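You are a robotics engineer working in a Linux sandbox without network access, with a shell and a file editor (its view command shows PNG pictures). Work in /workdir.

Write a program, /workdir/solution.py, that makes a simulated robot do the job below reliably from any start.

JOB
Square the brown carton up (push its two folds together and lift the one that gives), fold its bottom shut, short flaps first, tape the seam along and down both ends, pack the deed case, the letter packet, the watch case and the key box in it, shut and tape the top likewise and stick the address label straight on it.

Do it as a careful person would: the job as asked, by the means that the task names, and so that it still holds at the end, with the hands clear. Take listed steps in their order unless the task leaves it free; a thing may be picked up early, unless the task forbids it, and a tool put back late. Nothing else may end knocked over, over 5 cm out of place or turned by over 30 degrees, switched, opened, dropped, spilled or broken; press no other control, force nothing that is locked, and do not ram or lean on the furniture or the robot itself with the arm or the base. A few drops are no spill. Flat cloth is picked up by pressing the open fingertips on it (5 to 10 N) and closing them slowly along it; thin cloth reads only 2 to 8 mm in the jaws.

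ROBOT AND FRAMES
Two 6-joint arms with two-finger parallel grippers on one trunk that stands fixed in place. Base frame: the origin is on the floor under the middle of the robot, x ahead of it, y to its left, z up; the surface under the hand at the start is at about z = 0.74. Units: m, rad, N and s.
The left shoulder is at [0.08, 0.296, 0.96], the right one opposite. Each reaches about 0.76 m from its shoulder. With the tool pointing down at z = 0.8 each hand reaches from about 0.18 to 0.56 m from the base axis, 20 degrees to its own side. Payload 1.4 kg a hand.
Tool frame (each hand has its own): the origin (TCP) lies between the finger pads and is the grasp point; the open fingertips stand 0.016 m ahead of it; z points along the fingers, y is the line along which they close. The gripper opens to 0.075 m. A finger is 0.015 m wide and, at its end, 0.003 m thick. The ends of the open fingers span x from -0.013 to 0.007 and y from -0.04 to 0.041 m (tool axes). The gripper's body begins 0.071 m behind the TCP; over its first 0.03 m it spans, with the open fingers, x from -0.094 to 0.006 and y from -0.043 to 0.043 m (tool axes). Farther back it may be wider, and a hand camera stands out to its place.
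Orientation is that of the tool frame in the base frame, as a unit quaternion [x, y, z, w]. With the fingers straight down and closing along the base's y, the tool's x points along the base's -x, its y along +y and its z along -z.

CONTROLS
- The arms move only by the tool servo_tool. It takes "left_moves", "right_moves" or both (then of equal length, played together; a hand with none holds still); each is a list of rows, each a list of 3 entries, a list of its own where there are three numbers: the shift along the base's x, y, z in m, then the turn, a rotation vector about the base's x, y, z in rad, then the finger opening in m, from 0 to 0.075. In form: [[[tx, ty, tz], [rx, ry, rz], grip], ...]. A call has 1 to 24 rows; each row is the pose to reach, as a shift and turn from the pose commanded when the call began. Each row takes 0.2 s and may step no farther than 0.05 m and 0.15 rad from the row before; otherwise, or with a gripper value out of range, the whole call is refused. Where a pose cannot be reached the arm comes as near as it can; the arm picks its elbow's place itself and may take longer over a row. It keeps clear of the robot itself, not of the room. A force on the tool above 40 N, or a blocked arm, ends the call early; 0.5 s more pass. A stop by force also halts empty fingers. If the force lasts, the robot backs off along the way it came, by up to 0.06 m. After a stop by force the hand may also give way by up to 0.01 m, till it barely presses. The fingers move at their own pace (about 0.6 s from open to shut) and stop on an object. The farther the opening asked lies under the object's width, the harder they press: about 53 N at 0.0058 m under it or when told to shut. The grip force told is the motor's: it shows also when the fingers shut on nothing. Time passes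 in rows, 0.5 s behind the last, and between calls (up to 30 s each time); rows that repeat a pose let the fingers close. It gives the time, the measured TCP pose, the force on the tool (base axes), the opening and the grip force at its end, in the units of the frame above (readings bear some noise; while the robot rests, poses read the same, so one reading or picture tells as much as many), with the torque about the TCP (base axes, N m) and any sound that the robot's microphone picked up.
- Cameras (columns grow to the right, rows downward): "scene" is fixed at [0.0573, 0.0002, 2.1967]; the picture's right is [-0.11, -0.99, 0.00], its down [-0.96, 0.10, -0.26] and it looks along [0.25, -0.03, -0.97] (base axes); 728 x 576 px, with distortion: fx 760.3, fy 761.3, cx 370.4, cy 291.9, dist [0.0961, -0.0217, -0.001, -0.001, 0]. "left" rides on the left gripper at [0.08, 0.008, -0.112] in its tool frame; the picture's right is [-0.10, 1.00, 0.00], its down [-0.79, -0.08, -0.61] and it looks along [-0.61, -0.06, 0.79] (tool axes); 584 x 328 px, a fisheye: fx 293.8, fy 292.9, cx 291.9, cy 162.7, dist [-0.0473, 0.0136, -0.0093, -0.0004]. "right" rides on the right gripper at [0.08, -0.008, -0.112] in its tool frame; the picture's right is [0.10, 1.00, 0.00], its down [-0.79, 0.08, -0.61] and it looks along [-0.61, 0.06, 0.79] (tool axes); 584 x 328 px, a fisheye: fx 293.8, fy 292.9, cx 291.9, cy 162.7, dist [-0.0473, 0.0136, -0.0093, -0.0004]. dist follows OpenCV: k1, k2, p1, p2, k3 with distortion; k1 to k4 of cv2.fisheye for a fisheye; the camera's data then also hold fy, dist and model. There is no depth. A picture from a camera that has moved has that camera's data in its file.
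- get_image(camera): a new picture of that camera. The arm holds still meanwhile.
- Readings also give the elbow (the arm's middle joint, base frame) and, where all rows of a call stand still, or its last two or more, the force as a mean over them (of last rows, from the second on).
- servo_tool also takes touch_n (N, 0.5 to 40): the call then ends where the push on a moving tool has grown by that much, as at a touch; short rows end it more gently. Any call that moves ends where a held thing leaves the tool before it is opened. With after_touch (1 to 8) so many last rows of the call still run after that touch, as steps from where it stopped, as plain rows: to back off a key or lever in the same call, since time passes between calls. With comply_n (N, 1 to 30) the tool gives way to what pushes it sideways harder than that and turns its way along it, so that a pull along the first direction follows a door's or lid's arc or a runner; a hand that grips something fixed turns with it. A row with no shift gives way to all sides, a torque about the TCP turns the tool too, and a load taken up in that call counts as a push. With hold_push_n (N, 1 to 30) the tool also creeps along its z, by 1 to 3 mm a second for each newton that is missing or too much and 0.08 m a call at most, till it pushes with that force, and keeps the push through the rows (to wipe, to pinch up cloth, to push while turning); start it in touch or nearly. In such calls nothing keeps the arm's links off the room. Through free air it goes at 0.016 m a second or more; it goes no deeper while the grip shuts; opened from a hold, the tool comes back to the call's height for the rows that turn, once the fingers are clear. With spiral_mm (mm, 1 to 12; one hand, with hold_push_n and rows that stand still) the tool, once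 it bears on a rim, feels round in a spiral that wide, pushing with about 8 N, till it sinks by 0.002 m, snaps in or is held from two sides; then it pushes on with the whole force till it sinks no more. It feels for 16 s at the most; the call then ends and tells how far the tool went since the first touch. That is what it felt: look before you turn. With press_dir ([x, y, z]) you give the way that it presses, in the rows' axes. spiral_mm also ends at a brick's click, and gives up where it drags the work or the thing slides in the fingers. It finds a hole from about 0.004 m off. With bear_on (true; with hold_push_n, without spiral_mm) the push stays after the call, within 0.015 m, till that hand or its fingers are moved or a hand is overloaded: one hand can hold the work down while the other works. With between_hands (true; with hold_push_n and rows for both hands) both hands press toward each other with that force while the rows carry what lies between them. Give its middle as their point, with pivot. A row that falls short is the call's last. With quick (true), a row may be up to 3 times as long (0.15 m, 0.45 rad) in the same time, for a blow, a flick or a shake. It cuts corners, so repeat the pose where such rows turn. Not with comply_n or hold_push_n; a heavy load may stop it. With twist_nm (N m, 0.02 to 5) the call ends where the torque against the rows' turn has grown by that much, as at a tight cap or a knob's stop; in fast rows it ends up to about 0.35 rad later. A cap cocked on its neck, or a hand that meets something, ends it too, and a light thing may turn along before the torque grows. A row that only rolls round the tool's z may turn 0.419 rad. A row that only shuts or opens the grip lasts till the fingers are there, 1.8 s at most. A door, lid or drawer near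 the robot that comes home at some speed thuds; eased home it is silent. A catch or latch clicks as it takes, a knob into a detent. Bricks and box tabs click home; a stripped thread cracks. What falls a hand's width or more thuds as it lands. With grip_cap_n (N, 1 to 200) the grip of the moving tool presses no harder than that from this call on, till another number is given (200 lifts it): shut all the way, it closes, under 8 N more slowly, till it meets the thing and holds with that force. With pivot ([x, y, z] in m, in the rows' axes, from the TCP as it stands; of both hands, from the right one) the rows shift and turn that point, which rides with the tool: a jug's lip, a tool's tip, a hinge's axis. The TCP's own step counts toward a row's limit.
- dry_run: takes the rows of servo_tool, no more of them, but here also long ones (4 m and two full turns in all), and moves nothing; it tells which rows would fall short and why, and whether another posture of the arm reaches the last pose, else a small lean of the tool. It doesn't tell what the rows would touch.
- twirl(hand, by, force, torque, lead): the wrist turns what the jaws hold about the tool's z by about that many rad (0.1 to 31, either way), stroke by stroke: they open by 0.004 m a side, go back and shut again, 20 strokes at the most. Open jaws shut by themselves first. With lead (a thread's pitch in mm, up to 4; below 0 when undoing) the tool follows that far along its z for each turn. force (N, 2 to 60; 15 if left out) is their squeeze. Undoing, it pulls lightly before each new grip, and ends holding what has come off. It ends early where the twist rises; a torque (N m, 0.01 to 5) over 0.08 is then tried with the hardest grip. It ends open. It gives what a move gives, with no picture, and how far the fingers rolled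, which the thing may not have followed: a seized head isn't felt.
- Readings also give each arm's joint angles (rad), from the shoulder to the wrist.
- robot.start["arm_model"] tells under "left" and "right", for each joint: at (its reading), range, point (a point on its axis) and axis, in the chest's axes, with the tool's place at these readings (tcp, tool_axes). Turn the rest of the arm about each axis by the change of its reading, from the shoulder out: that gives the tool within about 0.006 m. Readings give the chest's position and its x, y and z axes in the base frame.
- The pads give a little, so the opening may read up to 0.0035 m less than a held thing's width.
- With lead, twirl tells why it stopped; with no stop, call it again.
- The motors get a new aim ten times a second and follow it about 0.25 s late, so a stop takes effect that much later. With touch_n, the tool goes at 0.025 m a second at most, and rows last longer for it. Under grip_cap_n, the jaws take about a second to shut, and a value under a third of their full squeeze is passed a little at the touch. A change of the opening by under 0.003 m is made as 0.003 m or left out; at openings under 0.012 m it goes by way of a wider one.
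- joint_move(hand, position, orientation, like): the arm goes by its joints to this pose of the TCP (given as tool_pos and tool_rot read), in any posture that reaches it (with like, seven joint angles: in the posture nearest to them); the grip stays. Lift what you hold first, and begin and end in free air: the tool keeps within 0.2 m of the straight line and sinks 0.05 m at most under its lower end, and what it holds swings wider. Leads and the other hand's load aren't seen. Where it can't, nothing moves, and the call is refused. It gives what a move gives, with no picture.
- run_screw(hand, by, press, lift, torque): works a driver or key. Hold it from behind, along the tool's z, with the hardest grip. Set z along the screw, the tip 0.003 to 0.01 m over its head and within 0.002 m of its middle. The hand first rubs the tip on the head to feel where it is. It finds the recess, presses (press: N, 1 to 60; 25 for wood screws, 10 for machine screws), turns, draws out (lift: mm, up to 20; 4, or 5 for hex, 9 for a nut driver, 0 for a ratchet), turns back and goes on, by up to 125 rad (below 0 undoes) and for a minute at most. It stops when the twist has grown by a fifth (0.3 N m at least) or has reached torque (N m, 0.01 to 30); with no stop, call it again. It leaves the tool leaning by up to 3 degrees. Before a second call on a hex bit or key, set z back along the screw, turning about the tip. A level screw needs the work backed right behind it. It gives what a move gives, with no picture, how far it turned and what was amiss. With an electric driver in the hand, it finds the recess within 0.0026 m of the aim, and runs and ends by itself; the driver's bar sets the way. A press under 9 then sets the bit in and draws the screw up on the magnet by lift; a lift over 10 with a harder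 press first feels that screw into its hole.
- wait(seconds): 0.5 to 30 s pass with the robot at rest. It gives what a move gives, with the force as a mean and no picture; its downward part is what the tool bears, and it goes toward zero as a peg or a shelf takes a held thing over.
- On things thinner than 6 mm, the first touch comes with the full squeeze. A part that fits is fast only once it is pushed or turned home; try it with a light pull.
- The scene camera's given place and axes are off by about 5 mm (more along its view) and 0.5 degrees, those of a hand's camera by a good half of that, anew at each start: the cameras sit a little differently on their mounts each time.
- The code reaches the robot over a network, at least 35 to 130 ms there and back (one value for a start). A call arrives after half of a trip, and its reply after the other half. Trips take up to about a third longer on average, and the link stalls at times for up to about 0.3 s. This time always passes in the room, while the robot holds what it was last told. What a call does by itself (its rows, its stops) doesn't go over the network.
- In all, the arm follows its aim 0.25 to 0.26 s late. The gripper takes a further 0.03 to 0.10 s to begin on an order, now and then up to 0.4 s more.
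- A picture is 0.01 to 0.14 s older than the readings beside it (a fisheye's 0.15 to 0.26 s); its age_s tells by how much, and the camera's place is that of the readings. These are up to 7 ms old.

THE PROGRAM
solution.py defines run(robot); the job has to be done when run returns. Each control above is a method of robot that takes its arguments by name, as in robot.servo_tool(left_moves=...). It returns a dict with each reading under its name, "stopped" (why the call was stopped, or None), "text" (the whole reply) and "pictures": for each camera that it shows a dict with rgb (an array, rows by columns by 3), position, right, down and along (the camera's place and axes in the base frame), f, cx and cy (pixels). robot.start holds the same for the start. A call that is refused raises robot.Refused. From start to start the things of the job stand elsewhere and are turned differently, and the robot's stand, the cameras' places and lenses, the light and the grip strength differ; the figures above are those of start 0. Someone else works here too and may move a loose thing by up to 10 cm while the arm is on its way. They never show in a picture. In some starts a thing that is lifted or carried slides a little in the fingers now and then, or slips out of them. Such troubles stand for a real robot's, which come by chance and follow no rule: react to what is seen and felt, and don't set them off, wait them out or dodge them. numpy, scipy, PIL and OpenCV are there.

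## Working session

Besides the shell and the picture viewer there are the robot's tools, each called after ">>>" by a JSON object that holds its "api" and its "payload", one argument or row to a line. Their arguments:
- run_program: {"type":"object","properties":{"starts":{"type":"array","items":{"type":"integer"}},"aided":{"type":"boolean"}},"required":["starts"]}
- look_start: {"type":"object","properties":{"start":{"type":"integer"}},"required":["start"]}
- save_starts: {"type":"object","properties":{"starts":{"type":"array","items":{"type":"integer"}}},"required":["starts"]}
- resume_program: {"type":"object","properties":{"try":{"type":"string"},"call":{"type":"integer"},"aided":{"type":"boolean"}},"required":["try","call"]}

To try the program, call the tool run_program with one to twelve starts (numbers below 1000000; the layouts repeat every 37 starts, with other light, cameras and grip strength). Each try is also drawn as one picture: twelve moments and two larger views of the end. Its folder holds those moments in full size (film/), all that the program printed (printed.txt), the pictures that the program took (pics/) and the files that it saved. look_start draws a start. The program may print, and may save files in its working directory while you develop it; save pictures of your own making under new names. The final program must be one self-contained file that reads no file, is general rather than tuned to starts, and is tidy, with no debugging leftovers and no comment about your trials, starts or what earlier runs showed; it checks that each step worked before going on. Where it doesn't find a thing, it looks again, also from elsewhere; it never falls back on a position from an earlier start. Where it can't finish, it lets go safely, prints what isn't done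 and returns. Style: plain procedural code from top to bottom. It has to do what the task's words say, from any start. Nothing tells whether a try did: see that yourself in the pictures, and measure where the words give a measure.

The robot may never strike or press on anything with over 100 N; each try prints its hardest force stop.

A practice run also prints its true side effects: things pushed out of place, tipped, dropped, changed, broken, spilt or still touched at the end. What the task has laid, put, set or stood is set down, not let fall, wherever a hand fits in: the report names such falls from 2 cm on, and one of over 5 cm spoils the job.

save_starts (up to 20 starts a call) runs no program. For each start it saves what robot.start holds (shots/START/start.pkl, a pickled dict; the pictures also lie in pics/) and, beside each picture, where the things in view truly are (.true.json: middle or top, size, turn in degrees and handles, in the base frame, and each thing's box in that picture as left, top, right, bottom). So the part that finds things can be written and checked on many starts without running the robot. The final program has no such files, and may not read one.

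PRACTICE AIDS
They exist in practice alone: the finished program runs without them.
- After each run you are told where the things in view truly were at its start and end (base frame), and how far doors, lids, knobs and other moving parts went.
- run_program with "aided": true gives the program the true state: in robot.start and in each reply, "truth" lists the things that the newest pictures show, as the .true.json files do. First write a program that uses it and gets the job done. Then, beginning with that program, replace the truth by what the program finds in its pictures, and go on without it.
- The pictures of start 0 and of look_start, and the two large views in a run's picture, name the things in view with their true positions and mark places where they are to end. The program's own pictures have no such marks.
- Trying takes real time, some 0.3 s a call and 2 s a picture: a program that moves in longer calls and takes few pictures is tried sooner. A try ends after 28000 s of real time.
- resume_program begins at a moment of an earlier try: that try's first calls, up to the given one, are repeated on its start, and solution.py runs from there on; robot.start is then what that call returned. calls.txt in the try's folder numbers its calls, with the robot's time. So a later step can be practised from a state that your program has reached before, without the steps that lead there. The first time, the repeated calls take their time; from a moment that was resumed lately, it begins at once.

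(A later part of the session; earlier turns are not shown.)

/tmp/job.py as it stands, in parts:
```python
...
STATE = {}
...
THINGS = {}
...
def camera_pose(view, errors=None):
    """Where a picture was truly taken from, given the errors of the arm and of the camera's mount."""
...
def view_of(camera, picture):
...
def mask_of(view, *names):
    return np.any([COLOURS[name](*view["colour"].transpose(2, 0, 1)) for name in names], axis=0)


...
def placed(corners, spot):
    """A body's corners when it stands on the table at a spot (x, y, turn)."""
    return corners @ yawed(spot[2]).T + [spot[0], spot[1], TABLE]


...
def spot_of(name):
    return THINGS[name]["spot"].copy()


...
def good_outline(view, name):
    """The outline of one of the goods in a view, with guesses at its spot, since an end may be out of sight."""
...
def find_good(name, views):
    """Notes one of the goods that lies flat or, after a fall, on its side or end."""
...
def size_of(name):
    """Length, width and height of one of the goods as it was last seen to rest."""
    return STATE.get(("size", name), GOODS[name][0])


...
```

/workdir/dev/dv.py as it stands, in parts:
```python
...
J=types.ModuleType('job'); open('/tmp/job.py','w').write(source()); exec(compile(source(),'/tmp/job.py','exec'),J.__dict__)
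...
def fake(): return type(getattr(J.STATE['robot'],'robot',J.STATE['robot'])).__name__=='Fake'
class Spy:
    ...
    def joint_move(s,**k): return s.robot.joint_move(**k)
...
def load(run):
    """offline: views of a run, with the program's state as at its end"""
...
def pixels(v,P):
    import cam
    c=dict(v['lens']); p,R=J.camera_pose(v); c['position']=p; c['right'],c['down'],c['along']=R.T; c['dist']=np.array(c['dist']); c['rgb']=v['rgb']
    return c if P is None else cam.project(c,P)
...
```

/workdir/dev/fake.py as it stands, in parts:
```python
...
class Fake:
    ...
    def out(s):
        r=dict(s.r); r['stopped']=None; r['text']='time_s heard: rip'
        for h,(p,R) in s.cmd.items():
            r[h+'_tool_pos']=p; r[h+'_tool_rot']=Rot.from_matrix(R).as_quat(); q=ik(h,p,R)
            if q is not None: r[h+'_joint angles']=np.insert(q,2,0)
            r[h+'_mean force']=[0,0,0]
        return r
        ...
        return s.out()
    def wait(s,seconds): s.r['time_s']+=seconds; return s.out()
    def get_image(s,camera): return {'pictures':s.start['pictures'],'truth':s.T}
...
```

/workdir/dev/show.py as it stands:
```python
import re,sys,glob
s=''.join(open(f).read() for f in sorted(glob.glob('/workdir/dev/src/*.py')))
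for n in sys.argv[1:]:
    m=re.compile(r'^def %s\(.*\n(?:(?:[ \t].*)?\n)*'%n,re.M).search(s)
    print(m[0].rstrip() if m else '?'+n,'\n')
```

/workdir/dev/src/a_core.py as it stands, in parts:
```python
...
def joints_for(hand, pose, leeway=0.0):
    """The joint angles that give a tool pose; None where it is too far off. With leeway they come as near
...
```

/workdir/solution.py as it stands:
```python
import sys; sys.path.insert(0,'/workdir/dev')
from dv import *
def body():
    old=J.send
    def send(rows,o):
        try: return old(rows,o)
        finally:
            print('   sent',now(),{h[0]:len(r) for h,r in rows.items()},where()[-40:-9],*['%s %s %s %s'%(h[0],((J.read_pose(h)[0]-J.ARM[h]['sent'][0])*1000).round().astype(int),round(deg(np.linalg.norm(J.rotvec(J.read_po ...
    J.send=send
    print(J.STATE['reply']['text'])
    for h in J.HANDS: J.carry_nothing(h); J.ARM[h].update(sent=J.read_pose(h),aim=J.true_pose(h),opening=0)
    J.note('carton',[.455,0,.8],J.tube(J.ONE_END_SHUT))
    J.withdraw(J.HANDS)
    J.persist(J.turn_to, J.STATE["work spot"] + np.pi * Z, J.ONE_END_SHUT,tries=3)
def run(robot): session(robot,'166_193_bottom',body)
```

```bash
cd /workdir && python3 - <<'E'
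s=open('dev/fake.py').read()
s=s.replace("    def wait(s,seconds)","""    def joint_move(s,hand,position,orientation,like=None):
        s.cmd[hand]=(np.array(position),Rot.from_quat(orientation).as_matrix()); s.r['time_s']+=1; return s.out()
    def wait(s,seconds)""")
open('dev/fake.py','w').write(s)
E
cat dev/dv.py; cat dev/src/e_carton.py
```

```text
"""dev harness: builds the program from src/, adds logging, checkpoints and truth"""
import glob,os,pickle,sys,types,copy
import numpy as np
np.set_printoptions(precision=3,suppress=True,linewidth=170)
def source(): return ''.join(open(f).read() for f in sorted(glob.glob('/workdir/dev/src/*.py')))
J=types.ModuleType('job'); open('/tmp/job.py','w').write(source()); exec(compile(source(),'/tmp/job.py','exec'),J.__dict__)
J.print=lambda *a:None if a[0].startswith('At ') else print(*a)
STOPLEN=[110]; TR={}; LOG=[]; VIEWS=[]
def fake(): return type(getattr(J.STATE['robot'],'robot',J.STATE['robot'])).__name__=='Fake'
class Spy:
    def __init__(s,r): s.robot=r; s.start=r.start; s.Refused=r.Refused
    def servo_tool(s,**k):
        r=s.robot.servo_tool(**k)
        if r['stopped']: print('   STOP t%.0f'%r['time_s'],r['stopped'][11:].split('(the read')[0].split(';')[0].replace('the force on the tool passed its limit at',''),where()[-36:],*['%s %s F%s<-%s'%(h[0]+'*'*(h+'_moves' in k),((r[h+'_tool_pos']-J.ARM[h]['sent'][0])*1000).round(),r[h+'_force'],J.STATE['reply'][h+'_force']) for h in J.HANDS])
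        for l in r['text'].split('\n'):
            if 'heard: rip' in l: continue
            if 'stops so far' not in l and not l.startswith(('time_s','left_','right_','chest','left joints','right joints','stopped')): print('   NOTE t%.0f'%r['time_s'],l[:170])
        return r
    def wait(s,**k): return s.robot.wait(**k)
    def joint_move(s,**k): return s.robot.joint_move(**k)
    def get_image(s,camera):
        r=s.robot.get_image(camera=camera)
        for t in r.get('truth') or []: TR[t['name']]=t
        s.last=r; return r
_play=J.play
def play(paths,jaws=(),**k):
    worst={}
    for h,P in paths.items():
        o=J.other_hand(h)
        for i,p in enumerate(P):
            op=paths[o][min(i,len(paths[o])-1)] if o in paths else J.ARM[o]['aim']
            names=['table','plate']+[n for n,t in J.THINGS.items() for b in t['boxes']]+['arm','ik']
            g=np.r_[J.gaps(h,p,J.arm_balls(o,op,J.ARM[o]['opening'])),min(J.reach_margin(h,p),.01)]; g[0]+=.006; g[-2]+=.005
            for n,d in zip(names,g):
                if n not in QUIET and d<worst.get((h[0],n),(-.002,))[0]: worst[h[0],n]=(round(float(d),3),i,len(P))
    if worst: print('   WARN',worst,where())
    if not fake() and any(n=='plate' and v[0]<-.012 for (h,n),v in worst.items()): raise RuntimeError('plate or ik')
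    _play(paths,jaws,**k); return True
QUIET={'carton'}
J.play=play
_look=J.look
def look(c):
    v=_look(c); v['rgb']=J.STATE['robot'].last['pictures'][c]['rgb']; v['lens']={k:x for k,x in J.STATE['robot'].last['pictures'][c].items() if k!='rgb'}
    v['truth']=J.STATE['robot'].last.get('truth'); v['arm']=copy.deepcopy(J.ARM); v['t']=J.STATE['reply']['time_s']; VIEWS.append({k:x for k,x in v.items() if k not in('rays','colour')}); return v
J.look=look
def start(robot,name=None):
    spy=Spy(robot)
    if 'left_tool_pos' not in spy.start: spy.start=robot.wait(seconds=.5)
    J.begin(spy)
    if name:
        a,b,c,t=pickle.load(open('/workdir/dev/ck/%s.pkl'%name,'rb')); J.STATE.update(a); [J.ARM[h].update(b[h]) for h in b]; J.THINGS.update(c); TR.update(t)
        if fake(): robot.cmd={h:J.ARM[h]['sent'] for h in J.HANDS}; J.STATE['reply']=robot.out()
def state(): return {k:v for k,v in J.STATE.items() if k not in('robot','reply') and k[0]!='rays'}
def mark(name):
    if fake(): return
    J.pause()
    pickle.dump((state(),J.ARM,J.THINGS,TR),open('/workdir/dev/ck/%s.pkl'%name,'wb'))
    open('/workdir/dev/ck/%s.txt'%name,'w').write('%s %.1f'%(os.getcwd(),J.STATE['reply']['time_s']))
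def finish():
    if fake(): return
    pickle.dump(([{k:x for k,x in v.items() if k not in('rays','colour')} for v in VIEWS],LOG,state(),J.ARM,J.THINGS),open('views.pkl','wb'))
def st(h,tag=''):
    if fake(): return
    p,R=J.true_pose(h); a=J.ARM[h]['aim']; r=J.STATE['reply']
    print(tag,h[0],'t%.0f'%r['time_s'],p,'err',((p-a[0])*1000).round(1),np.degrees(J.rotvec(R@a[1].T)).round(1),'F',r[h+'_force'],'w',r[h+'_gripper_width'])
def carton(tag='',cam='scene'):
    J.look(cam); out=[]
    for t in J.STATE['robot'].last.get('truth') or []:
        n=t['name']
        if n=='brown carton': out.append('C %s yaw %s tilt %s'%(t['centre'],t['yaw'],t['tilt']))
        elif n=='brown carton inside': out.append('I %s'%t['top'])
        elif n.startswith('brown carton') and 'now' in t and abs(t['now'])>=1 and 'back wall' not in n: out.append(''.join(w[:2] for w in n.split()[2:4])+' %.0f'%t['now'])
    print(tag,'' if fake() else ' | '.join(sorted(out)))
def load(run):
    """offline: views of a run, with the program's state as at its end"""
    d=sorted(glob.glob('/workdir/runs/*'),key=os.path.getmtime)[-1] if run=='last' else glob.glob('/workdir/runs/%s*'%run)[0]
    V,L,a,b,c=pickle.load(open(d+'/views.pkl','rb'))
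    for k in [k for k in J.STATE if k[0]=='rays']: del J.STATE[k]
    J.STATE.update(a); J.ARM.update(b); J.THINGS.clear(); J.THINGS.update(c)
    for v in V:
        if v['camera']!='scene': J.STATE['reply']={v['camera']+'_joint angles':np.insert(v['joints'],2,0)}
        v.update(J.view_of(v['camera'],dict(v['lens'],rgb=v['rgb'])))
    return V,L
def pixels(v,P):
    import cam
    c=dict(v['lens']); p,R=J.camera_pose(v); c['position']=p; c['right'],c['down'],c['along']=R.T; c['dist']=np.array(c['dist']); c['rgb']=v['rgb']
    return c if P is None else cam.project(c,P)
def from_truth(s):
    from layouts import truth
    T=dict(TR) if s is None else {**truth(s),**TR}
    for n,(size,_) in J.GOODS.items():
      if n in T: J.note(n,[*T[n]['centre'][:2],np.radians(T[n]['yaw'])],J.standing(size))
    t=T['address label']; a=np.radians(t['yaw']+90); J.note('feeder',[t['centre'][0]+.026*np.cos(a),t['centre'][1]+.026*np.sin(a),a],J.standing(J.FEEDER))
    if 'red tape gun' not in T: return
    t=T['red tape gun']; J.note('gun',[*t['centre'][:2],np.radians(t['yaw'])],J.standing([.11,.11,.06])+[.033,.007,0],J.standing([.13,.022,.045])+[-.088,-.017,0],J.standing([.07,.05,.06])+[.12,-.037,0])
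X,Y,Z=np.eye(3); rad=np.radians; deg=np.degrees

def walls(t=''):
    J.look('scene'); r=J.STATE['reply']
    if fake(): return
    new={x['name'][13:]:x for x in J.STATE['robot'].last.get('truth') or [] if x['name'].startswith('brown carton ')}
    a=[180-x['now'] if n=='back wall' else x['now'] for n,x in new.items() if n.endswith('wall') and 'now' in x]
    print(t,'t%.0f'%r['time_s'],r['left_force'],r['right_force'],'a',a[:1],*['%s%s'%(h[0],new[h+' wall']['centre']) for h in ('left','right','back') if h+' wall' in new][:2],
      *['%s%s %.0f'%(h[0],e[0],new['%s %s flap'%(h,e)]['now']) for e in('bottom','top') for h in('left','right','front','back') if abs(new.get('%s %s flap'%(h,e),{'now':0})['now'])>=1])
    return a[0] if a else None

def true_rim(look=True):
    if look: J.look('scene')
    l,r=(np.array(TR['brown carton %s wall'%h]['centre']) for h in J.HANDS); d=l-r
    yaw=np.arctan2(-d[0],d[1]); c=(l+r)/2+[0,0,.051]-np.array(GAUGE)
    J.note('carton',[c[0],c[1],yaw],J.standing([.17,.26,c[2]-.74+.08]))
    return c,J.yawed(yaw)
GAUGE=[.007,.004,0]

def gun_spot():
    t=TR['red tape gun']; return np.array([t['centre'][0]-GAUGE[0],t['centre'][1]-GAUGE[1],rad(t['yaw'])])
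def gun(tag='',cams=('scene',)):
    for c in cams:
        J.look(c)
        if fake(): return
        for t in J.STATE['robot'].last.get('truth') or []:
            if 'tape' in t['name'] or 'gun' in t['name']: print(tag,c,{k:v for k,v in t.items() if k not in('box',)})
def P(*a,**k): assert J.play(*a,**k)
def M(*a,**k): J.move(*a,**k)
R,L='right','left'

def roller(tag,rim):
    if fake(): return
    p,A=J.true_pose(R); r=(p+A@J.ARM[R]['point']-rim[0])@rim[1]; a=J.ARM[R]['aim']; w=(a[0]+a[1]@J.ARM[R]['point']-rim[0])@rim[1]; rp=J.STATE['reply']
    print(tag,'t%.0f'%rp['time_s'],'roller',(r*1000).round(0),'err',((r-w)*1000).round(1),'rot',deg(J.rotvec(A@a[1].T)).round(1),'F',rp['right_force'],rp['right_ft_torque'])

_loc=J.find_carton
def find_carton(*a,**k):
    if fake(): return np.pi/2
    r=_loc(*a,**k); T={t['name']:t for t in J.STATE['robot'].last.get('truth') or []}; i=T.get('brown carton inside'); f=J.STATE.get('fit')
    print('  carton t%.0f'%J.STATE['reply']['time_s'],r and round(deg(r)),J.THINGS['carton']['spot'],f and '%.2f'%f[0],f and f[1]*1000,'true',i and (i['top'],i['yaw']),
      *['%s%s %.0f'%(h[0],e[0],T['brown carton %s %s flap'%(h,e)]['now']) for e in('bottom','top') for h in('left','right','front','back') if abs(T.get('brown carton %s %s flap'%(h,e),{'now':0})['now'])>=1])
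    return r
J.find_carton=find_carton
def pick_gun(g,s=None):
    J.carry_nothing(R); s=J.STATE['gun spot'] if s is None else s; J.ARM[R]['opening']=.06; J.THINGS.pop('gun',None)
    J.travel({R:J.at_gun(s,g,.1)}); M({R:[J.at_gun(s,g)]},.02); J.set_opening([R],0); J.carry_gun(g); M({R:[J.at_gun(s,g,.15)]},.02); J.STATE['gun spot']=s
def drop_gun(g):
    s=J.STATE['gun spot']; J.travel({R:J.at_gun(s,g,.1)}); M({R:[J.at_gun(s,g,.01)]},.02); M({R:[J.at_gun(s,g,0)]},.004); J.carry_nothing(R); P({R:[J.ARM[R]['aim']]}); J.set_opening([R],.06); M({R:[J.at_gun(s,g,.12)]})
    J.note('gun',s,J.standing([.11,.11,.06])+[.033,.007,0],J.standing([.13,.022,.045])+[-.088,-.017,0],J.standing([.07,.05,.06])+[.12,-.037,0])

def where():
    import traceback
    return ' '.join('%s:%d'%(f.name,f.lineno) for f in traceback.extract_stack() if f.filename.endswith(('job.py','solution.py')) and f.name not in('move','play','persist','<lambda>'))[-60:]

_find=J.find
def find(name,views):
    if fake(): return True
    r=_find(name,views); t={t['name']:t for t in J.STATE['robot'].last.get('truth') or []}.get({'gun':'red tape gun','feeder':'address label'}.get(name,name))
    s=J.THINGS[name]['spot'] if r else None
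    print('  find',name,views[0]['camera'],s,'%.2f'%J.STATE['fit'] if r else '','err',r and t and (((s[:2]-t['centre'][:2])*1000).round(),round(deg(J.wrap(s[2]-rad(t['yaw']),np.pi/2)))))
    return r
J.find=find
_op=J.opening_of
def opening_of(h):
    if not fake(): return _op(h)
    f=sys._getframe(1)
    return f.f_locals.get('width',.021 if 'gun' in f.f_code.co_name else 0 if 'label' in f.f_code.co_name else .003) if J.ARM.get(h) and J.ARM[h]['opening']==0 else _op(h)
J.opening_of=opening_of
def label(tag,cams=('right',)):
    for c in cams:
        J.look(c)
    if not fake(): print(tag,J.STATE['reply']['left_force'],J.STATE['reply']['left_gripper_width'],[{k:v for k,v in t.items() if k not in('box','name','size')} for t in J.STATE['robot'].last.get('truth') or [] if 'address' in t['name']])

STEPS=[('look_round',J.look_round),('make_room',J.make_room),('square_up',lambda:J.persist(J.square_up,tries=6)),('bottom',lambda:J.shut(J.ONE_END_SHUT)),('tape1',lambda:J.tape_seam(J.ONE_END_SHUT)),
 ('turn_over',J.turn_over),('pack',J.pack),('top',J.shut_top),('tape2',lambda:J.tape_seam(J.BOTH_ENDS_SHUT)),('label',J.stick_label),('return_gun',J.return_gun)]
def wrapper(name):
    def deco(f):
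        old=getattr(J,name); setattr(J,name,lambda *a,**k:f(old,*a,**k))
    return deco
def now(): return 't%.0f'%J.STATE['reply']['time_s']
@wrapper('look')
def _(old,c): return {'camera':c} if fake() and J.THINGS else old(c)
@wrapper('find_lying_carton')
def _(old,v):
    if fake() and 'rays' not in v:
        if J.STATE.pop('dragged',0): J.note('carton',J.STATE['opening spot'],J.FLAT)
        return .035
    r=old(v); t=TR.get('brown carton')
    if not fake(): print('  lying',now(),r,J.spot_of('carton'),'true',t and (t['centre'],t['yaw']))
    return r
@wrapper('drag')
def _(old,ways,*a):
    J.STATE['dragged']=len(ways)==2
    old(ways,*a)
@wrapper('share_of')
def _(old,v,colour,*a):
    if fake(): return 1
    r=old(v,colour,*a); print('  share',v['camera'],colour,'%.2f'%r); return r
@wrapper('grip_as_seen')
def _(old):
    if fake(): return J.gun_grip(*J.TAPING_GRIP)
    try: return old()
    finally: print('  grip',J.STATE['fit'])
@wrapper('put_aside')
def _(old,n,*k):
    a=J.spot_of(n) if n in J.THINGS else None; r=old(n,*k); fake() and r or print('  aside',n,a,r and J.spot_of(n)); return r
@wrapper('persist')
def _(old,step,*a,**k):
    def loud(*a):
        try: return step(*a)
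        except J.Trouble as e:
            import traceback
            print('  !!',now(),step.__name__,str(e)[:150],' '.join('%s:%d'%(f.name,f.lineno) for f in traceback.extract_tb(e.__traceback__) if f.filename.endswith('job.py') and f.name not in('move','play'))); raise
    return old(loud,*a,**dict(k,tries=1) if fake() else k)
@wrapper('label_in_hand')
def _(old): return fake() or old()
def quiet(fn,thing):
    @wrapper(fn)
    def _(old,*a):
        n=thing(*a); QUIET.add(n)
        try: return old(*a)
        finally: QUIET.discard(n)
quiet('take_good',lambda h,n,g:n); quiet('take_gun',lambda g:'gun'); quiet('take_label',lambda g:'feeder')

TRACE=[]
@wrapper('play')
def _(old,paths,*a,**k):
    try: return old(paths,*a,**k)
    finally:
        if TRACE and not fake():
            w=where().split()[-2:]
            for c in TRACE[1:]: J.look(c)
            walls('   > '+' '.join(w)+' '+' '.join('%s%s w%.3f'%(h[0],((J.true_pose(h)[0]-J.ARM[h]['aim'][0])*1000).round().astype(int),_op(h)) for h in paths))
def session(robot,ck,body):
    """runs body with the log in a file; prints the troubles only"""
    import contextlib,io,traceback
    start(robot,ck); tag=os.path.basename(os.getcwd()).replace('start',''); J.STATE['tag']=tag; buf=open('log.txt','w',buffering=1) if not fake() else sys.stdout
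    with contextlib.redirect_stdout(buf):
        try: body(); print('# END',now())
        except Exception as e: print('FAILED',now(),repr(e)[:200],' '.join('%s:%d'%(f.name,f.lineno) for f in traceback.extract_tb(e.__traceback__)[1:] if f.name not in('_','loud','persist','<lambda>'))); carton('end')
        finally: finish()
    if fake(): return
    buf.close(); print(''.join([l[:160].rstrip()+'\n' for l in open('log.txt') if l.startswith(('  !!','FAILED','# END'))][-6:]))
def steps(first,last):
    names=[n for n,_ in STEPS]
    for name,step in STEPS[names.index(first):names.index(last)+1]:
        print('#',name,now()); step(); mark('%s_%s'%(J.STATE['tag'],name))
@wrapper('feel_table')
def _(old,poses):
    if fake(): return
    QUIET.add('table'); t=TRACE[:]; TRACE.clear(); old(poses); TRACE.extend(t); QUIET.discard('table'); print('  felt',*['%s %.1f'%(h[0],J.ARM[h]['felt']*1000) for h in poses])
@wrapper('mount_by_fingers')
def _(old,v):
    r=old(v); print('  mount',(r*1000).round(1)); return r
@wrapper('push_flap')
def _(old,h,*a):
    r=old(h,*a); fake() or print("  flap",h,"%.1f N"%r); return r
@wrapper('lag_of')
def _(old,*a): return 0 if fake() else old(*a)
@wrapper('roll')
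def _(old,top,places,**k):
    try: return old(top,places,**k)
    finally:
      if fake(): J.STATE['tape heard']=True
      else:
        t={x['name']:x for x in J.STATE['reply'].get('truth') or []}; off=''
        if ROLLER_TRUTH:
            J.STATE['robot'].get_image('scene'); J.STATE['robot'].get_image(R); g=TR['red tape gun']; c,hd=np.array(g['centre']),np.array(g['handles'][0]); i=TR['brown carton']; a=rad(i['yaw']); a=J.wrap(a,np.pi/2)
            d=(c+(c-hd)*.142/.093-i['centre']); d[1]=places[-1][0]; d=d@J.yawed(a)@X; off=round((d-np.sign(d)*.0815)*1000+3.5)
        print('  roll',places[-1][:2],'err',*['%.0f'%(-1000*J.lag_of(R,w)) for w in np.eye(3)],'true x',off,J.STATE['reply']['right_force'],J.STATE['tape heard'])
ROLLER_TRUTH=[]
@wrapper('take_good')
def _(old,h,n,g):
    print('  take',n,h[0],J.spot_of(n),np.array(g),'room %.3f'%J.picking_room(n,J.spot_of(n),h,g),'' if J.lies_flat(n) else J.size_of(n)) if not fake() or J.picking_room(n,J.spot_of(n),h,g)<.008 else 0
    return old(h,n,g)
@wrapper('dragging')
def _(old,h,a,b,p,*k): J.STATE['stroke']=(b-a,k); return old(h,a,b,p,*k)
@wrapper('draw_to')
def _(old,h,n,*k):
    a=J.spot_of(n); QUIET.add(n); r=old(h,n,*k); QUIET.discard(n); r and print('  draw',n,a,J.STATE['stroke'])
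    if r and fake(): J.note(n,a+J.STATE['stroke'][0],J.THINGS[n]['body'])
    return r
@wrapper('label_choice')
def _(old):
    r=old(); t,l=J.label_poses(*r); c=J.box_round(J.tube(J.BOTH_ENDS_SHUT),r[1])
    print('  label',r[0],r[1]-J.STATE['work spot'],'%.3f %.3f'%(min(J.box_gap(*J.arm_balls(L,p,.03),c) for p in t),J.room(L,t+l,.03,['feeder','carton']))); return r
@wrapper('route')
def _(old,h,goal,*a):
    r=old(h,goal,*a); b=J.ARM[h]['held balls']
    if r and len(b) and fake():
        c=np.array([p[0]+p[1]@b[:,:3].mean(0) for p in [J.ARM[h]['aim']]+r]); rr=np.hypot(c[:,0]-.06,c[:,1]-.3*J.SIDE[h]); w=J.within_table(c); e=[0,-1]
        print('  way',J.ARM[h]['good'][0][:3] if J.ARM[h]['good'] else 'gun',len(r),'len %.2f up %.2f r %.2f %.2f in %.2f %.2f'%(np.linalg.norm(np.diff(c,axis=0),axis=1).sum(),c[:,2].max()-c[e,2].max(),rr.max(),rr[e].max(),w.min(),w[e].min()))
    return r
@wrapper('gripped_as_meant')
def _(f,*a):
    if fake(): return True
    r=f(*a); print('   ends',J.STATE['fit'],r); return r
@wrapper('left_out')
def _(f):
    if fake(): J.park(); return []
    r=f(); print('   left out',r)
    if INCARTON:
        fl=J.top_of(0)[0]; v=J.look_from(R,[fl+[x,-.05,.35] for x in(-.03,-.06,-.09)],fl); J.park()
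        for w in filter(None,(v,J.look('scene'))): [J.share_of(w,J.GOODS[n][1],*J.top_of(J.ONE_END_SHUT),(.075,.115)) for n in J.GOODS]
    return r
INCARTON=[1]


# ---------------------------------------------------------------- squaring and turning the carton

HALF = np.array([0.051, 0.123, 0.083])
SLACK = 0.75
ONE_END_SHUT, BOTH_ENDS_SHUT = 0.1836, 0.1052
# The carton bottom up, on its side and upright, and where the bottom's tape then shows on an end wall.
TIPPED = [(tube(ONE_END_SHUT), (0, 0.159)), (standing([ONE_END_SHUT, 0.246, 0.166]) - 0.0392 * X, (0.03, 0.083)),
          (tube(ONE_END_SHUT), (0, 0.023))]


def folds_held(spot, force, angle=0.035, lean=0.7, gap=0.0, above=0.0):
    """Both hands' shut fingers in the folds, when the end walls have risen by an angle."""
    axes, wall = yawed(spot[2]), np.array([0, -np.cos(angle), np.sin(angle)])
    points = {"left": (0.12 + gap) * Y, "right": 0.161 * wall - (0.118 + gap) * Y}
    pushes = {"left": -(force * np.cos(angle) + np.sin(angle)) * Y, "right": -force * wall + np.sin(angle) * Y}
    leans = {"left": -np.interp(angle, [0.9, 1.5], [0.25, 0.6]), "right": lean}
    return {hand: tip_pose(placed(points[hand] + (0.0025 + above + ARM[hand]["felt"]) * Z, spot),
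                           axes @ rot(leans[hand] * X) @ DOWN, axes @ pushes[hand]) for hand in HANDS}


def raise_walls():
    """Pushes the lying carton's folds together and lifts the right one till the end walls stand upright."""
    spot = spot_of("carton")
    set_opening(HANDS, 0)
    travel(folds_held(spot, 0, gap=0.016, above=0.05))
    expect_carton()
    risen = find_carton(lying, ("scene", "right"), angles=(0.035, 0.3, 0.6))
    risen, spot = risen if risen and risen > 0.08 else 0.035, spot_of("carton")
    feel_table(folds_held(spot, 0, 0, gap=0.016, above=-0.0015))
    move(together([folds_held(spot, 0, risen, gap=0.016, above=0.005), folds_held(spot, 0, risen, gap=0.005)]), 0.006)
    angles = np.r_[[risen] * 6, np.linspace(risen, risen + 0.165, 5)[1:], np.linspace(risen + 0.165, np.pi / 2, 16)[1:]]
    forces = np.interp(angles + 2 * risen, [0.27, 0.36, 0.67], [16, 12, 6]) * np.minimum(1, np.arange(1, 26) / 6)
    play(together([folds_held(spot, force, angle) for force, angle in zip(forces, angles)]))
    move({"left": [folds_held(spot, 0, np.pi / 2, gap=gap, above=above)["left"][:2]
                   for gap, above in ((0.013, 0.006), (0.025, 0.06), (0.07, 0.14))]}, 0.02)
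    if not find_carton(lying(np.pi / 2)) or apart(spot_of("carton"), spot) > 0.025:
        raise Trouble("the carton's walls have not risen")


def rearing(start, end, up, depth=0.035):
    """The left jaws on the back wall's bottom flap, while the carton sags and rears up on its far end."""
    share = np.interp(up, [0.5, np.pi / 2], [0, 1])
    wall = yawed(np.interp(up, [0, 0.5], [0, SLACK - np.pi / 2])) @ X
    foot = ((1 - share) * placed(0.131 * X, start) + share * placed(-0.083 * wall, end)
            + 0.02 * np.sin(np.pi * share ** 2) * Z)
    carton, flap = (yawed(start[2] + share * (end[2] - start[2])) @ rot([0, a - np.pi / 2, 0])
                    for a in (up, max(up, 0.6)))
    edge = foot + carton @ (0.16 * wall + [0.003, 0, 0.262])
    return on_flap("left", (edge - flap @ [0.08, 0, 0.08], flap), X, tilt=0.7, reach=0.08 - depth,
                   aside=0.015 - 0.6 * start[1])


def stand_up():
    """Takes the carton by a flap, while the right hand still holds its walls up, and stands it bottom up."""
    start, end = spot_of("carton"), np.array([0.4, -0.03, 0.6])
    set_opening(["left"], 0.06)
    travel({"left": rearing(start, end, 0, -0.025)})
    move({"left": [rearing(start, end, 0)]}, 0.015)
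    set_opening(["left"], 0.03)
    leaving = [folds_held(start, 0, 1.5 - 4 * gap, 0.7 - 2 * gap, gap, 0.6 * gap)["right"] for gap in (0.005, 0.05)]
    move({"right": leaving + [tip_pose(placed(np.array([0, -0.3, 0.2]), start), rot(-0.4 * Y) @ rot(0.5 * X) @ DOWN)],
          "left": [rearing(start, end, up) for up in (0.03, 0.2, 0.45)]}, 0.02, jaws={"left": 0})
    pinch(["left"])
    move({"left": [rearing(start, end, up) for up in np.linspace(0.6, np.pi / 2, 10)]}, 0.015, 0.08)
    note("carton", end, open_tube(SLACK))
    set_opening(["left"], 0.05)
    move({"left": [shifted(rearing(start, end, np.pi / 2, -0.03), 0.05 * Y - 0.03 * X)]})


def open_tube(angle):
    return tube(0.262, angle)


def dragging(hand, start, end, point, tilt, roll=0.0):
    """Poses in which the fingertips press on a point of a thing and draw it from one spot to another."""
    middle, way = placed(point, (start + end) / 2), placed(point, end) - placed(point, start)
    heading = heading_of(hand, middle) - (start[2] + end[2]) / 2

    def at(spot, above, push=(0, 0, 0)):
        tip = placed(point + (above + 0.007 * np.sin(tilt)) * Z, spot)
        return tip_pose(tip, yawed(spot[2] + heading) @ rot([0, -tilt, 0]) @ DOWN @ yawed(roll), push)

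    pull = 2 * way / (np.linalg.norm(way) + 0.01) - 6 * Z
    return ([at(start, 0.05), at(start, 0.004), at(start, 0, -6 * Z)]
            + [at(spot, 0, pull) for spot in np.linspace(start, end, 4)]
            + [at(end, 0, -6 * Z), at(end, 0.004), at(end, 0.05)])


def drag(ways, opening=0.03):
    set_opening(ways, opening)
    travel({hand: way[0] for hand, way in ways.items()})
    move(ways, 0.012, 0.08)


def slide_flat(goal):
    """Draws the lying carton to a spot."""
    points = {"left": np.array([0, 0.06, 0.007]), "right": np.array([0, -0.17, 0.01])}
    for _ in range(4):
        park()
        risen, start = find_lying_carton(look("scene")), spot_of("carton")
        if apart(start, goal) < (0.017 if risen < 0.3 else 0.04):
            return
        drag({hand: max((dragging(hand, start, goal, points[hand] + x * X, tilt)
                         for tilt in (0, 0.3, 0.55) for x in (-0.04, 0.04)),
                        key=lambda way: min(0.02, room(hand, way, 0.03))) for hand in HANDS})
    raise Trouble("the flat carton did not slide")


def fingertip_way(hand, frames, half, force, stance):
    """A hand's poses as it comes to a wall, bears on it through some frames (middle, axes) and leaves it."""
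    s, (lean, tilt) = SIDE[hand], stance
    tool = rot([0, -tilt, 0]) @ rot([-s * lean, 0, 0]) @ DOWN @ yawed(-s * 0.1)

    def at(frame, push, gap=0.0, above=0.0):
        out = s * frame[1][:, 1]
        return tip_pose(frame[0] + out * (half + 0.003 + gap) + above * Z, frame[1] @ tool, -push * out)

    first, last = frames[0], frames[-1]
    return ([at(first, 0, 0.03, 0.04), at(first, 0, 0.015), at(first, 0), at(first, 3)]
            + [at(frame, force) for frame in frames]
            + [at(last, 0), at(last, 0, 0.015), at(last, 0, 0.03, 0.04)])


def carry_carton(ways, end, body):
    """Takes the carton between both hands' shut fingers, by the roomiest of each hand's ways, to a spot."""
    ways = {hand: max(some, key=lambda way: min(0.015, room(hand, way[::2] + way[-1:], 0)))
            for hand, some in ways.items()}
    set_opening(HANDS, 0)
    travel({hand: ways[hand][0] for hand in HANDS})
    expect_carton()
    move(ways, 0.01, 0.07)
    note("carton", end, body)
    locate_carton(body)


def tipping(start, end, heights, toward):
    """Ways for a quarter turn of the carton away from the robot. Its middle has these heights before and after,
    and it is held so far toward the robot that its own weight turns it too."""
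    def at(spot, share, above=0.0):
        angle = share * np.pi / 2
        up = heights[0] * np.cos(angle) + (heights[1] + toward) * np.sin(angle) + above
        return placed(np.array([-toward * np.cos(angle), 0, up]), spot), yawed(spot[2]) @ rot(0.3 * share * Y)

    lifted = [at(start, share, 0.025) for share in np.linspace(0, 1, 7)]
    frames = [at(start, 0), *lifted, at(end, 1, 0.015), at(end, 1)]
    return {hand: [fingertip_way(hand, frames, HALF[1], 5.5, (0.5, 0.25))] for hand in HANDS}


def turning(start, end, height):
    """Ways for sliding the upright carton from one spot to another."""
    quarters = round((start[2] + end[2]) / np.pi)
    frames = [(placed(height * Z, spot), yawed(spot[2] - quarters * np.pi / 2)) for spot in np.linspace(start, end, 7)]
    stances = list(itertools.product((0.55, 0.3), (0.85, 1.05, 0.5, 1.2, 0.1)))
    return {hand: [fingertip_way(hand, frames, HALF[1 + quarters % 2], 8, stance) for stance in stances]
            for hand in HANDS}


def turn_to(goal, height):
    """Slides and turns the shut carton to a spot, stroke by stroke."""
    locate_carton(tube(height))
    for _ in range(7):
        start = spot_of("carton")
        rest = goal[2] - start[2]
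        if abs(rest) < 0.1 and np.linalg.norm(goal[:2] - start[:2]) < 0.02:
            return
        stroke = 1.05 - wrap(np.sign(rest) * start[2] + 0.25, np.pi / 2)
        end = goal if abs(rest) < stroke else np.array([STATE["turning x"], goal[1], start[2] + np.sign(rest) * stroke])
        carry_carton(turning(start, end, height - 0.025), end, tube(height))
    raise Trouble("the carton did not turn")


def tape_on_end(x, z):
    """Whether the right hand's camera sees tape at this place of the end wall on its side."""
    middle, axes = top_of(z)
    target = middle + axes @ [x, -HALF[1], 0]
    eyes = [target + [back, -0.16, up] for up in (0.13, 0.18, 0.23) for back in (0, -0.05, -0.1)]
    view = look_from("right", eyes, target)
    return bool(view) and share_of(view, "tape", target, axes @ rot([np.pi / 2, 0, 0]), 0.012) > 0.5


def quarters_tipped(expected):
    """Looks by how many quarter turns the carton has gone over, from bottom up to upright."""
    for quarters in sorted(range(3), key=lambda quarters: abs(quarters - expected)):
        body, tape = TIPPED[quarters]
        if find_carton(body) and tape_on_end(*tape):
            return quarters
    park()
    raise Trouble("it is not to be seen how the carton lies")


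def tip_upright(spot):
    """Tips the carton over at a spot, and sets it on the work spot."""
    for _ in range(5):
        quarters = STATE["quarters"] = quarters_tipped(STATE["quarters"])
        if quarters == 2:
            return
        start = spot_of("carton")
        start[2] = wrap(start[2], np.pi)
        end, heights, toward = ((spot, (0.131, 0.083), 0.05), (STATE["work spot"], (0.083, 0.0526), 0.033))[quarters]
        carry_carton(tipping(start, end, heights, toward), end, TIPPED[quarters + 1][0])
        STATE["quarters"] += 1
    raise Trouble("the carton does not tip over")


def turn_over():
    work, x = STATE["work spot"], np.clip(STATE["table edges"][0, 0] + 0.14, 0.405, STATE["turning x"] + 0.02)
    roomy = np.array([x, work[1] - 1.5 * max(0, 0.405 - work[0]), 0])
    persist(turn_to, roomy + round(spot_of("carton")[2] / np.pi) * np.pi * Z, ONE_END_SHUT)
    STATE["quarters"] = 0
    persist(tip_upright, roomy, tries=5)
```

```bash
cd /workdir && cat dev/src/f_flaps.py; python3 dev/show.py near find_carton locate_carton
```

```text
# ---------------------------------------------------------------- folding the flaps
# A rim is (middle, axes) of the carton's upper opening: x across it, away from the robot, y along it, z up.
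# A flap is named by the direction in which its wall faces.

CARD = 0.0032


def on_flap(hand, rim, side, fold=0.0, lean=0.0, tilt=0.3, opening=CARD, force=0.0, reach=0.05, aside=0.015):
    """The outer finger's tip on the outer face of a flap that is folded in by an angle. The tool leans
    outward across the hinge, and is tilted along it toward its camera's side."""
    camera = -X if side[1] else SIDE[hand] * Y
    along, face = Z * np.cos(fold) - side * np.sin(fold), side * np.cos(fold) + Z * np.sin(fold)
    point = side * [0.08, 0.12, 0] - 0.004 * abs(side[1]) * Z + aside * camera + reach * along + CARD * face
    leaning = rot(lean * np.cross(Z, side))
    axes = leaning @ axes_from(-Z * np.cos(tilt) - camera * np.sin(tilt), camera)
    return tip_pose(rim[0] + rim[1] @ (point - leaning @ side * opening / 2), rim[1] @ axes, rim[1] @ face * -force)


def astride_short_flaps(rim, angle, **options):
    """Both hands astride the short flaps, when the end walls stand at an angle to the long walls."""
    axes = rim[1] @ yawed(angle - np.pi / 2)
    return {hand: on_flap(hand, (rim[0] + 0.12 * s * (rim[1] - axes)[:, 1], axes), s * Y, **options)
            for hand, s in SIDE.items()}


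def on_far_flap(rim, fold, aside=0.093, tilt=1.3):
    """The right jaws round the far long flap, from its end."""
    return on_flap("right", rim, X, fold, -fold, tilt, aside=aside)


def against_near_flap(rim, fold, opening, force=0.0, gap=0.0):
    """The side of the left hand's farther fingertip on the near long flap."""
    pose = on_flap("left", rim, -X, fold, 0.1 + 0.13 * fold, 1.0, -opening, force, 0.062, 0.02)
    return shifted(pose, 0.004 * Z - rim[1] @ X * (gap + 0.005 * np.cos(fold)), pose[2])


def astride_seam(rim, push, above=0.0, back=0.0):
    """The left fingertips on the shut flaps, one on either side of the seam."""
    return tip_pose(rim[0] + rim[1] @ [0, 0.075 + back, above + 0.002], rim[1] @ axes_from(rot(-0.6 * X) @ -Z, Y),
                    rim[1] @ push)


def braced(hand, poses):
    """One hand's poses, while the other hand stays and pushes back as hard."""
    other = other_hand(hand)
    stay = shifted(ARM[other]["aim"], 0, *ARM[other]["aim"][2:])
    return {hand: poses, other: [shifted(stay, 0, stay[2] * Z - pose[2] * [1, 1, 0]) for pose in poses]}


def lag_of(hand, way=None):
    """How far the point that bears on the work stays behind its aim, in a direction or else in that of its push."""
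    aim, true = ARM[hand]["aim"], true_pose(hand)
    return (aim[0] - true[0] + (aim[1] - true[1]) @ ARM[hand]["point"]) @ unit(aim[2] if way is None else way)


def push_flap(hand, pose_at, stages, force):
    """Pushes a flap through stages (fold, opening), harder where the finger lags. Tells the force that it took."""
    for start, end in zip(stages, stages[1:]):
        steps = np.linspace(start, end, 2 + int(10 * (end[0] - start[0])))[1:]
        play(braced(hand, [pose_at(*step, force) for step in steps]), {hand: end[1]})
        while end != stages[-1] and lag_of(hand) > 0.004:
            force += 0.5 + 150 * lag_of(hand)
            if force > 20:
                raise Trouble("a flap does not fold")
            play(braced(hand, [pose_at(*end, force)]))
    return force


def fold_short_flap(hand, rim, end, aside):
    """Bends the flap in between the jaws, opens them and pushes it on with the outer finger."""
    def pose_at(fold, opening, force):
        return on_flap(hand, rim, SIDE[hand] * Y, fold,
                       np.interp(fold, [0.3, 0.75, 1.57, 2, 3.1], [-0.3, 0, 0.2, 0, -0.25]),
                       np.interp(fold, [0.3, 1.1], [0.3, 0.1]), opening, force + np.interp(fold, [2.5, 3.1], [0, 2]),
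                       np.interp(fold, [0.3, 0.6, 1.3, 2.4], [0.05, 0.064, 0.064, 0.042]), aside)

    bending = [on_flap(hand, rim, SIDE[hand] * Y, fold, -fold, aside=aside) for fold in np.linspace(0, 0.3, 4)]
    move({hand: bending}, 0.015)
    push_flap(hand, pose_at, [(0.3, 0.014), (0.6, 0.03), (0.9, 0.04), (end, 0.04)], 4.5)


def fold_short_flaps(rim):
    """The right flap is creased far enough to stay down; the left one is held till the far long flap traps it."""
    move({"left": [on_flap("left", rim, Y, -fold, fold) for fold in (0.1, 0.2)]}, 0.015)
    fold_short_flap("right", rim, 3.15, 0.015)
    pause(2)
    play(braced("right", [on_flap("right", rim, -Y, fold, 0.3 - 0.17 * fold, 0.1, 0.04, 0, 0.045)
                          for fold in np.linspace(3, 0.5, 10)]))
    move({"right": [on_flap("right", rim, -Y, 0, 0.3, 0.3, 0.04, reach=0.1),
                    shifted(on_flap("right", rim, -Y, 0, 0.5, 0.3, 0.04, reach=0.08), -0.08 * Y)],
          "left": [on_flap("left", rim, Y)]})
    set_opening(["right"], OPEN)
    travel({"right": on_far_flap(rim, 0, 0.145, 1.15)})
    move({"right": [on_far_flap(rim, 0)]}, 0.012)
    pinch(["right"])
    set_opening(["left"], 0.014)
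    fold_short_flap("left", rim, 1.65, 0.045)
    play({"right": [on_far_flap(rim, fold) for fold in np.linspace(0, 0.75, 9)]})
    move({"left": [on_flap("left", rim, Y, 1.2, 0.3, 0.1, 0.04, 0, 0.065, 0.045),
                   shifted(on_flap("left", rim, Y, 0, 0.5, 0.2, 0.04, reach=0.07, aside=0.04), 0.08 * Y)]})


def fold_long_flaps(rim):
    """Folds the near flap against the hold on the far one, then that one too. The left hand ends holding both down."""
    folds = [fold for fold in np.arange(0.85, 1.36, 0.05)
             if reach_margin("right", on_far_flap(rim, fold)) > 0.02] or [0.75]
    play({"right": [on_far_flap(rim, fold) for fold in np.linspace(0.75, folds[-1], 6)]})
    set_opening(["left"], 0)
    travel({"left": against_near_flap(rim, 0, 0, gap=0.04)})
    move({"left": [against_near_flap(rim, 0, 0)]}, 0.01)
    ARM["right"]["point"] = TIP + 0.1 * Z
    force = push_flap("left", partial(against_near_flap, rim), [(0, 0), (0.3, 0.013), (0.55, 0.025)], 6)
    play({"right": [shifted(on_far_flap(rim, fold), 0, ARM["right"]["aim"][2])
                    for fold in np.linspace(folds[-1], 0.7, 6)]})
    force = push_flap("left", partial(against_near_flap, rim), [(0.55, 0.025), (0.9, 0.04), (1.57, OPEN)], force)
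    carry_nothing("right")
    pushing = [shifted(pose, 0.004 * Z, pose[2]) for t in np.linspace(0, 1, 12)
               for pose in [on_flap("right", rim, X, 0.5 + 1.07 * t, 0, 1.0, 0.05, force * t, 0.06, 0.05)]]
    move({"right": [on_far_flap(rim, 0.55), pushing[0]]}, 0.01, jaws={"right": 0.05})
    play(braced("right", pushing))
    STATE["holding push"] = -(2 * force + 2) * Z
    move({"left": [shifted(against_near_flap(rim, 1.57, OPEN), up * Z) for up in (0, 0.02)],
          "right": [shifted(pushing[-1], 0, -1.7 * force * Z)]}, 0.01)
    move({"left": [astride_seam(rim, 0 * Z, 0.025)]}, 0.015, jaws={"left": 0.05})
    move({"left": [astride_seam(rim, 0 * Z), astride_seam(rim, -force * Z)]}, 0.01)
    move({"right": [shifted(pushing[-1], by) for by in (0.01 * Z, 0.05 * Z - 0.08 * Y)],
          "left": [astride_seam(rim, STATE["holding push"])]}, 0.01)


def pinch(hands):
    set_opening(hands, 0)
    if not all(0.0012 < opening_of(hand) < 0.008 for hand in hands):
        raise Trouble("a flap is not between the fingers")


def take_short_flaps(height, angle):
    """Where the walls stand square, the jaws reach farther in, in case a flap leans."""
    rim, wider = top_of(height), 0.025 * (angle > 1.5)
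    set_opening(HANDS, min(OPEN, 0.05 + wider))
    travel(astride_short_flaps(rim, angle, reach=0.1, tilt=0.5, opening=wider))
    expect_carton()
    move(together([astride_short_flaps(rim, angle, opening=wider), astride_short_flaps(rim, angle)]), 0.015)
    pinch(HANDS)


def bring_square(height, angle):
    """Takes the carton by its short flaps to the work spot, and its walls a little past square and back."""
    take_short_flaps(height, angle)
    start, end = spot_of("carton"), STATE["work spot"]
    stages = [*np.linspace([*start[:2], wrap(start[2], np.pi), angle], [*end, 1.57 + 0.25 * (1.57 - angle)], 6),
              [*end, 1.57 + 0.08 * (1.57 - angle)]]
    poses = [astride_short_flaps((placed(height * Z, stage), yawed(stage[2])), stage[3]) for stage in stages]
    move(together(poses), 0.01, 0.06)
    note("carton", end, tube(height + 0.08))


def square_up():
    """Opens the carton and stands it up, unless it is seen to stand already, and brings its walls square."""
    park()
    if THINGS["carton"]["body"][:, 2].max() < 0.2 or not find_carton(open_tube, angles=(0.6, 1.0, 1.4)):
        slide_flat(STATE["opening spot"])
        raise_walls()
        stand_up()
    bring_square(0.182, locate_carton(open_tube, (0.6, 1.0, 1.4)))


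def shut(height):
    """Folds the flaps of the carton that is held by the short ones, and keeps the left hand on them."""
    rim = top_of(height - CARD / 2)
    fold_short_flaps(rim)
    fold_long_flaps(rim)


def hold_open_carton():
    bring_square(BOTH_ENDS_SHUT - CARD / 2, locate_carton(tube(ONE_END_SHUT)))


def shut_top():
    persist(hold_open_carton)
    shut(BOTH_ENDS_SHUT)
def near(view, rays, point, radius):
    """Which rays pass within a radius of a point."""
    place, axes = camera_pose(view)
    way = (point - place) @ axes
    return (np.linalg.norm(np.cross(rays, way), axis=-1) < radius) & (rays @ way > 0) 

def find_carton(body, cameras=("scene",), views=(), angles=()):
    """Fits the squared carton to new pictures and notes it. With angles, body is a function of the
    walls' angle, and the one that fits is returned."""
    spot, shape = THINGS["carton"]["spot"], body if angles else lambda angle: body
    middle = placed(shape(np.pi / 2).mean(0), spot)
    outlines, starts = [], [spot]
    for view in [*views, *map(look, cameras)]:
        card = grown(grown(mask_of(view, "card"), -2), 2) & near(view, view["rays"], middle, 0.29)
        rays = outline(view, card, level=0.2)
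        if len(rays) > 30:
            outlines.append((view, rays))
            if view["camera"] == "scene":
                starts.append(spot + (np.median(on_level(view, view["rays"][card], middle[2]), axis=0) - middle))
    if not outlines:
        return None
    poses = [camera_pose(view) for view, _ in outlines]
    fits = [fit_outlines(outlines, lambda n: [(pose, placed(shape(n[3]), n)) for pose in poses], [*start, angle],
                         [0.02, 0.02, 0.2, 0.2]) for start in starts for angle in angles or [np.pi / 2]]
    shares = [(abs(np.concatenate(fit[1])) < 2).mean() for fit in fits]
    numbers, _, doubt = fits[np.round(shares, 1).argmax()]
    STATE["fit"] = max(shares), doubt, [len(rays) for _, rays in outlines]
    if max(shares) < 0.5 or (doubt[:3] > [0.003, 0.003, 0.03]).any():
        return None
    note("carton", numbers[:3], shape(numbers[3]))
    return numbers[3] 

def locate_carton(body, angles=(), free=HANDS):
    """Finds the squared carton; if need be with the free hands out of the way, or through their cameras."""
    found = find_carton(body, angles=angles)
    if found is None:
        park(free)
        found = find_carton(body, angles=angles)
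    if found is None:
        middle = placed(0.08 * Z, THINGS["carton"]["spot"])
        views = [look_from(hand, [(x, 0.3 * SIDE[hand], 1.1) for x in (0.3, 0.25, 0.35)], middle) for hand in free]
        found = find_carton(body, views=[view for view in views if view], angles=angles)
    if found is None:
        raise Trouble("the carton is not to be seen as it should stand")
    return found 
```

```bash
cd /workdir && cat > dev/pv.py <<'E'
"""views from a standalone run's pictures, with the calibration of a harness run of that start"""
from dv import *
import json,cv2
MOUNT={}
def setup(run):
    V,_=load(run)
    for v in V:
        if v['camera']!='scene': MOUNT[v['camera']]=(v['tool'][1].T@(v['given'][0]-v['tool'][0]),v['tool'][1].T@v['given'][1])
def pic(run,n):
    f=glob.glob('/workdir/runs/%s/pics/%03d_*.png'%(run,n))[0]; c=f.split('_')[-1][:-4]
    d=json.load(open(f[:-4]+'.json')); d['rgb']=cv2.imread(f)[...,::-1].copy()
    if c!='scene':
        A=np.column_stack([d[k] for k in('right','down','along')])@MOUNT[c][1].T; u,_,w=np.linalg.svd(A); A=u@w
        q=J.joints_for(c,(np.array(d['position'])-A@MOUNT[c][0],A),.1); J.STATE['reply']={c+'_joint angles':np.insert(q,2,0)}
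    v=J.view_of(c,d); v['rgb']=d['rgb']; v['lens']={k:x for k,x in d.items() if k!='rgb'}; return v
def draw(v,P,im,col=(255,255,0),r=2):
    for p in np.atleast_2d(pixels(v,P)): 
        if np.isfinite(p).all() and abs(p).max()<5000: cv2.circle(im,(int(round(p[0])),int(round(p[1]))),r,col,-1)
def rays(v,r,im,col=(0,255,0)):
    p,A=J.camera_pose(v); draw(v,p+r@A.T,im,col,0)
E
cat > /tmp/a.py <<'E'
import sys; sys.path.insert(0,'/workdir/dev')
from pv import *
setup('163_start195'); n='letter packet'; ims=[]
print(sorted(os.listdir('/workdir/runs/162_start195/pics'))[690:740:2])
print(J.STATE['table edges'],J.spot_of(n))
for k in (352,353,364):
    v=pic('162_start195',k); r=J.find_good(n,[v]); print(k,v['camera'],r,J.spot_of(n),J.STATE['fit'],J.size_of(n))
    if v['camera']=='scene': continue
    im=v['rgb'].copy(); o=J.good_outline(v,n); rays(v,o[0][1],im); draw(v,J.placed(J.THINGS[n]['body'],J.spot_of(n)),im)
    m=v['rgb'].copy(); m[J.mask_of(v,'pink')]=(255,255,0); ims.append(np.hstack([im,m]))
cv2.imwrite('/workdir/v/a.png',np.vstack(ims)[...,::-1])
E
python3 /tmp/a.py; cat runs/162_start195/printed.txt | head -20
```

```text
[]
[[ 0.185 -0.544]
 [ 0.878  0.748]] [ 0.313  0.372 -1.185]
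At 581 s: trying again, because the letter packet has been moved.
At 597 s: trying again, because the letter packet has been moved.
At 612 s: trying again, because the letter packet has been moved.
At 627 s: trying again, because the letter packet has been moved.
At 642 s: trying again, because the letter packet is gone.
At 658 s: trying again, because the letter packet has been moved.
Stopped because the letter packet has been moved. Not done: pack the goods, fold the top shut, tape the top, stick the label on, put the tape gun back.Traceback (most recent call last):
  File "/tmp/a.py", line 7, in <module>
    v=pic('162_start195',k); r=J.find_good(n,[v]); print(k,v['camera'],r,J.spot_of(n),J.STATE['fit'],J.size_of(n))
  File "/workdir/dev/pv.py", line 10, in pic
    f=glob.glob('/workdir/runs/%s/pics/%03d_*.png'%(run,n))[0]; c=f.split('_')[-1][:-4]
      ~~~~~~~~~~~~~~~~~~~~~~~~~~~~~~~~~~~~~~~~~~~~~~~~~~~~~^^^
IndexError: list index out of range
```

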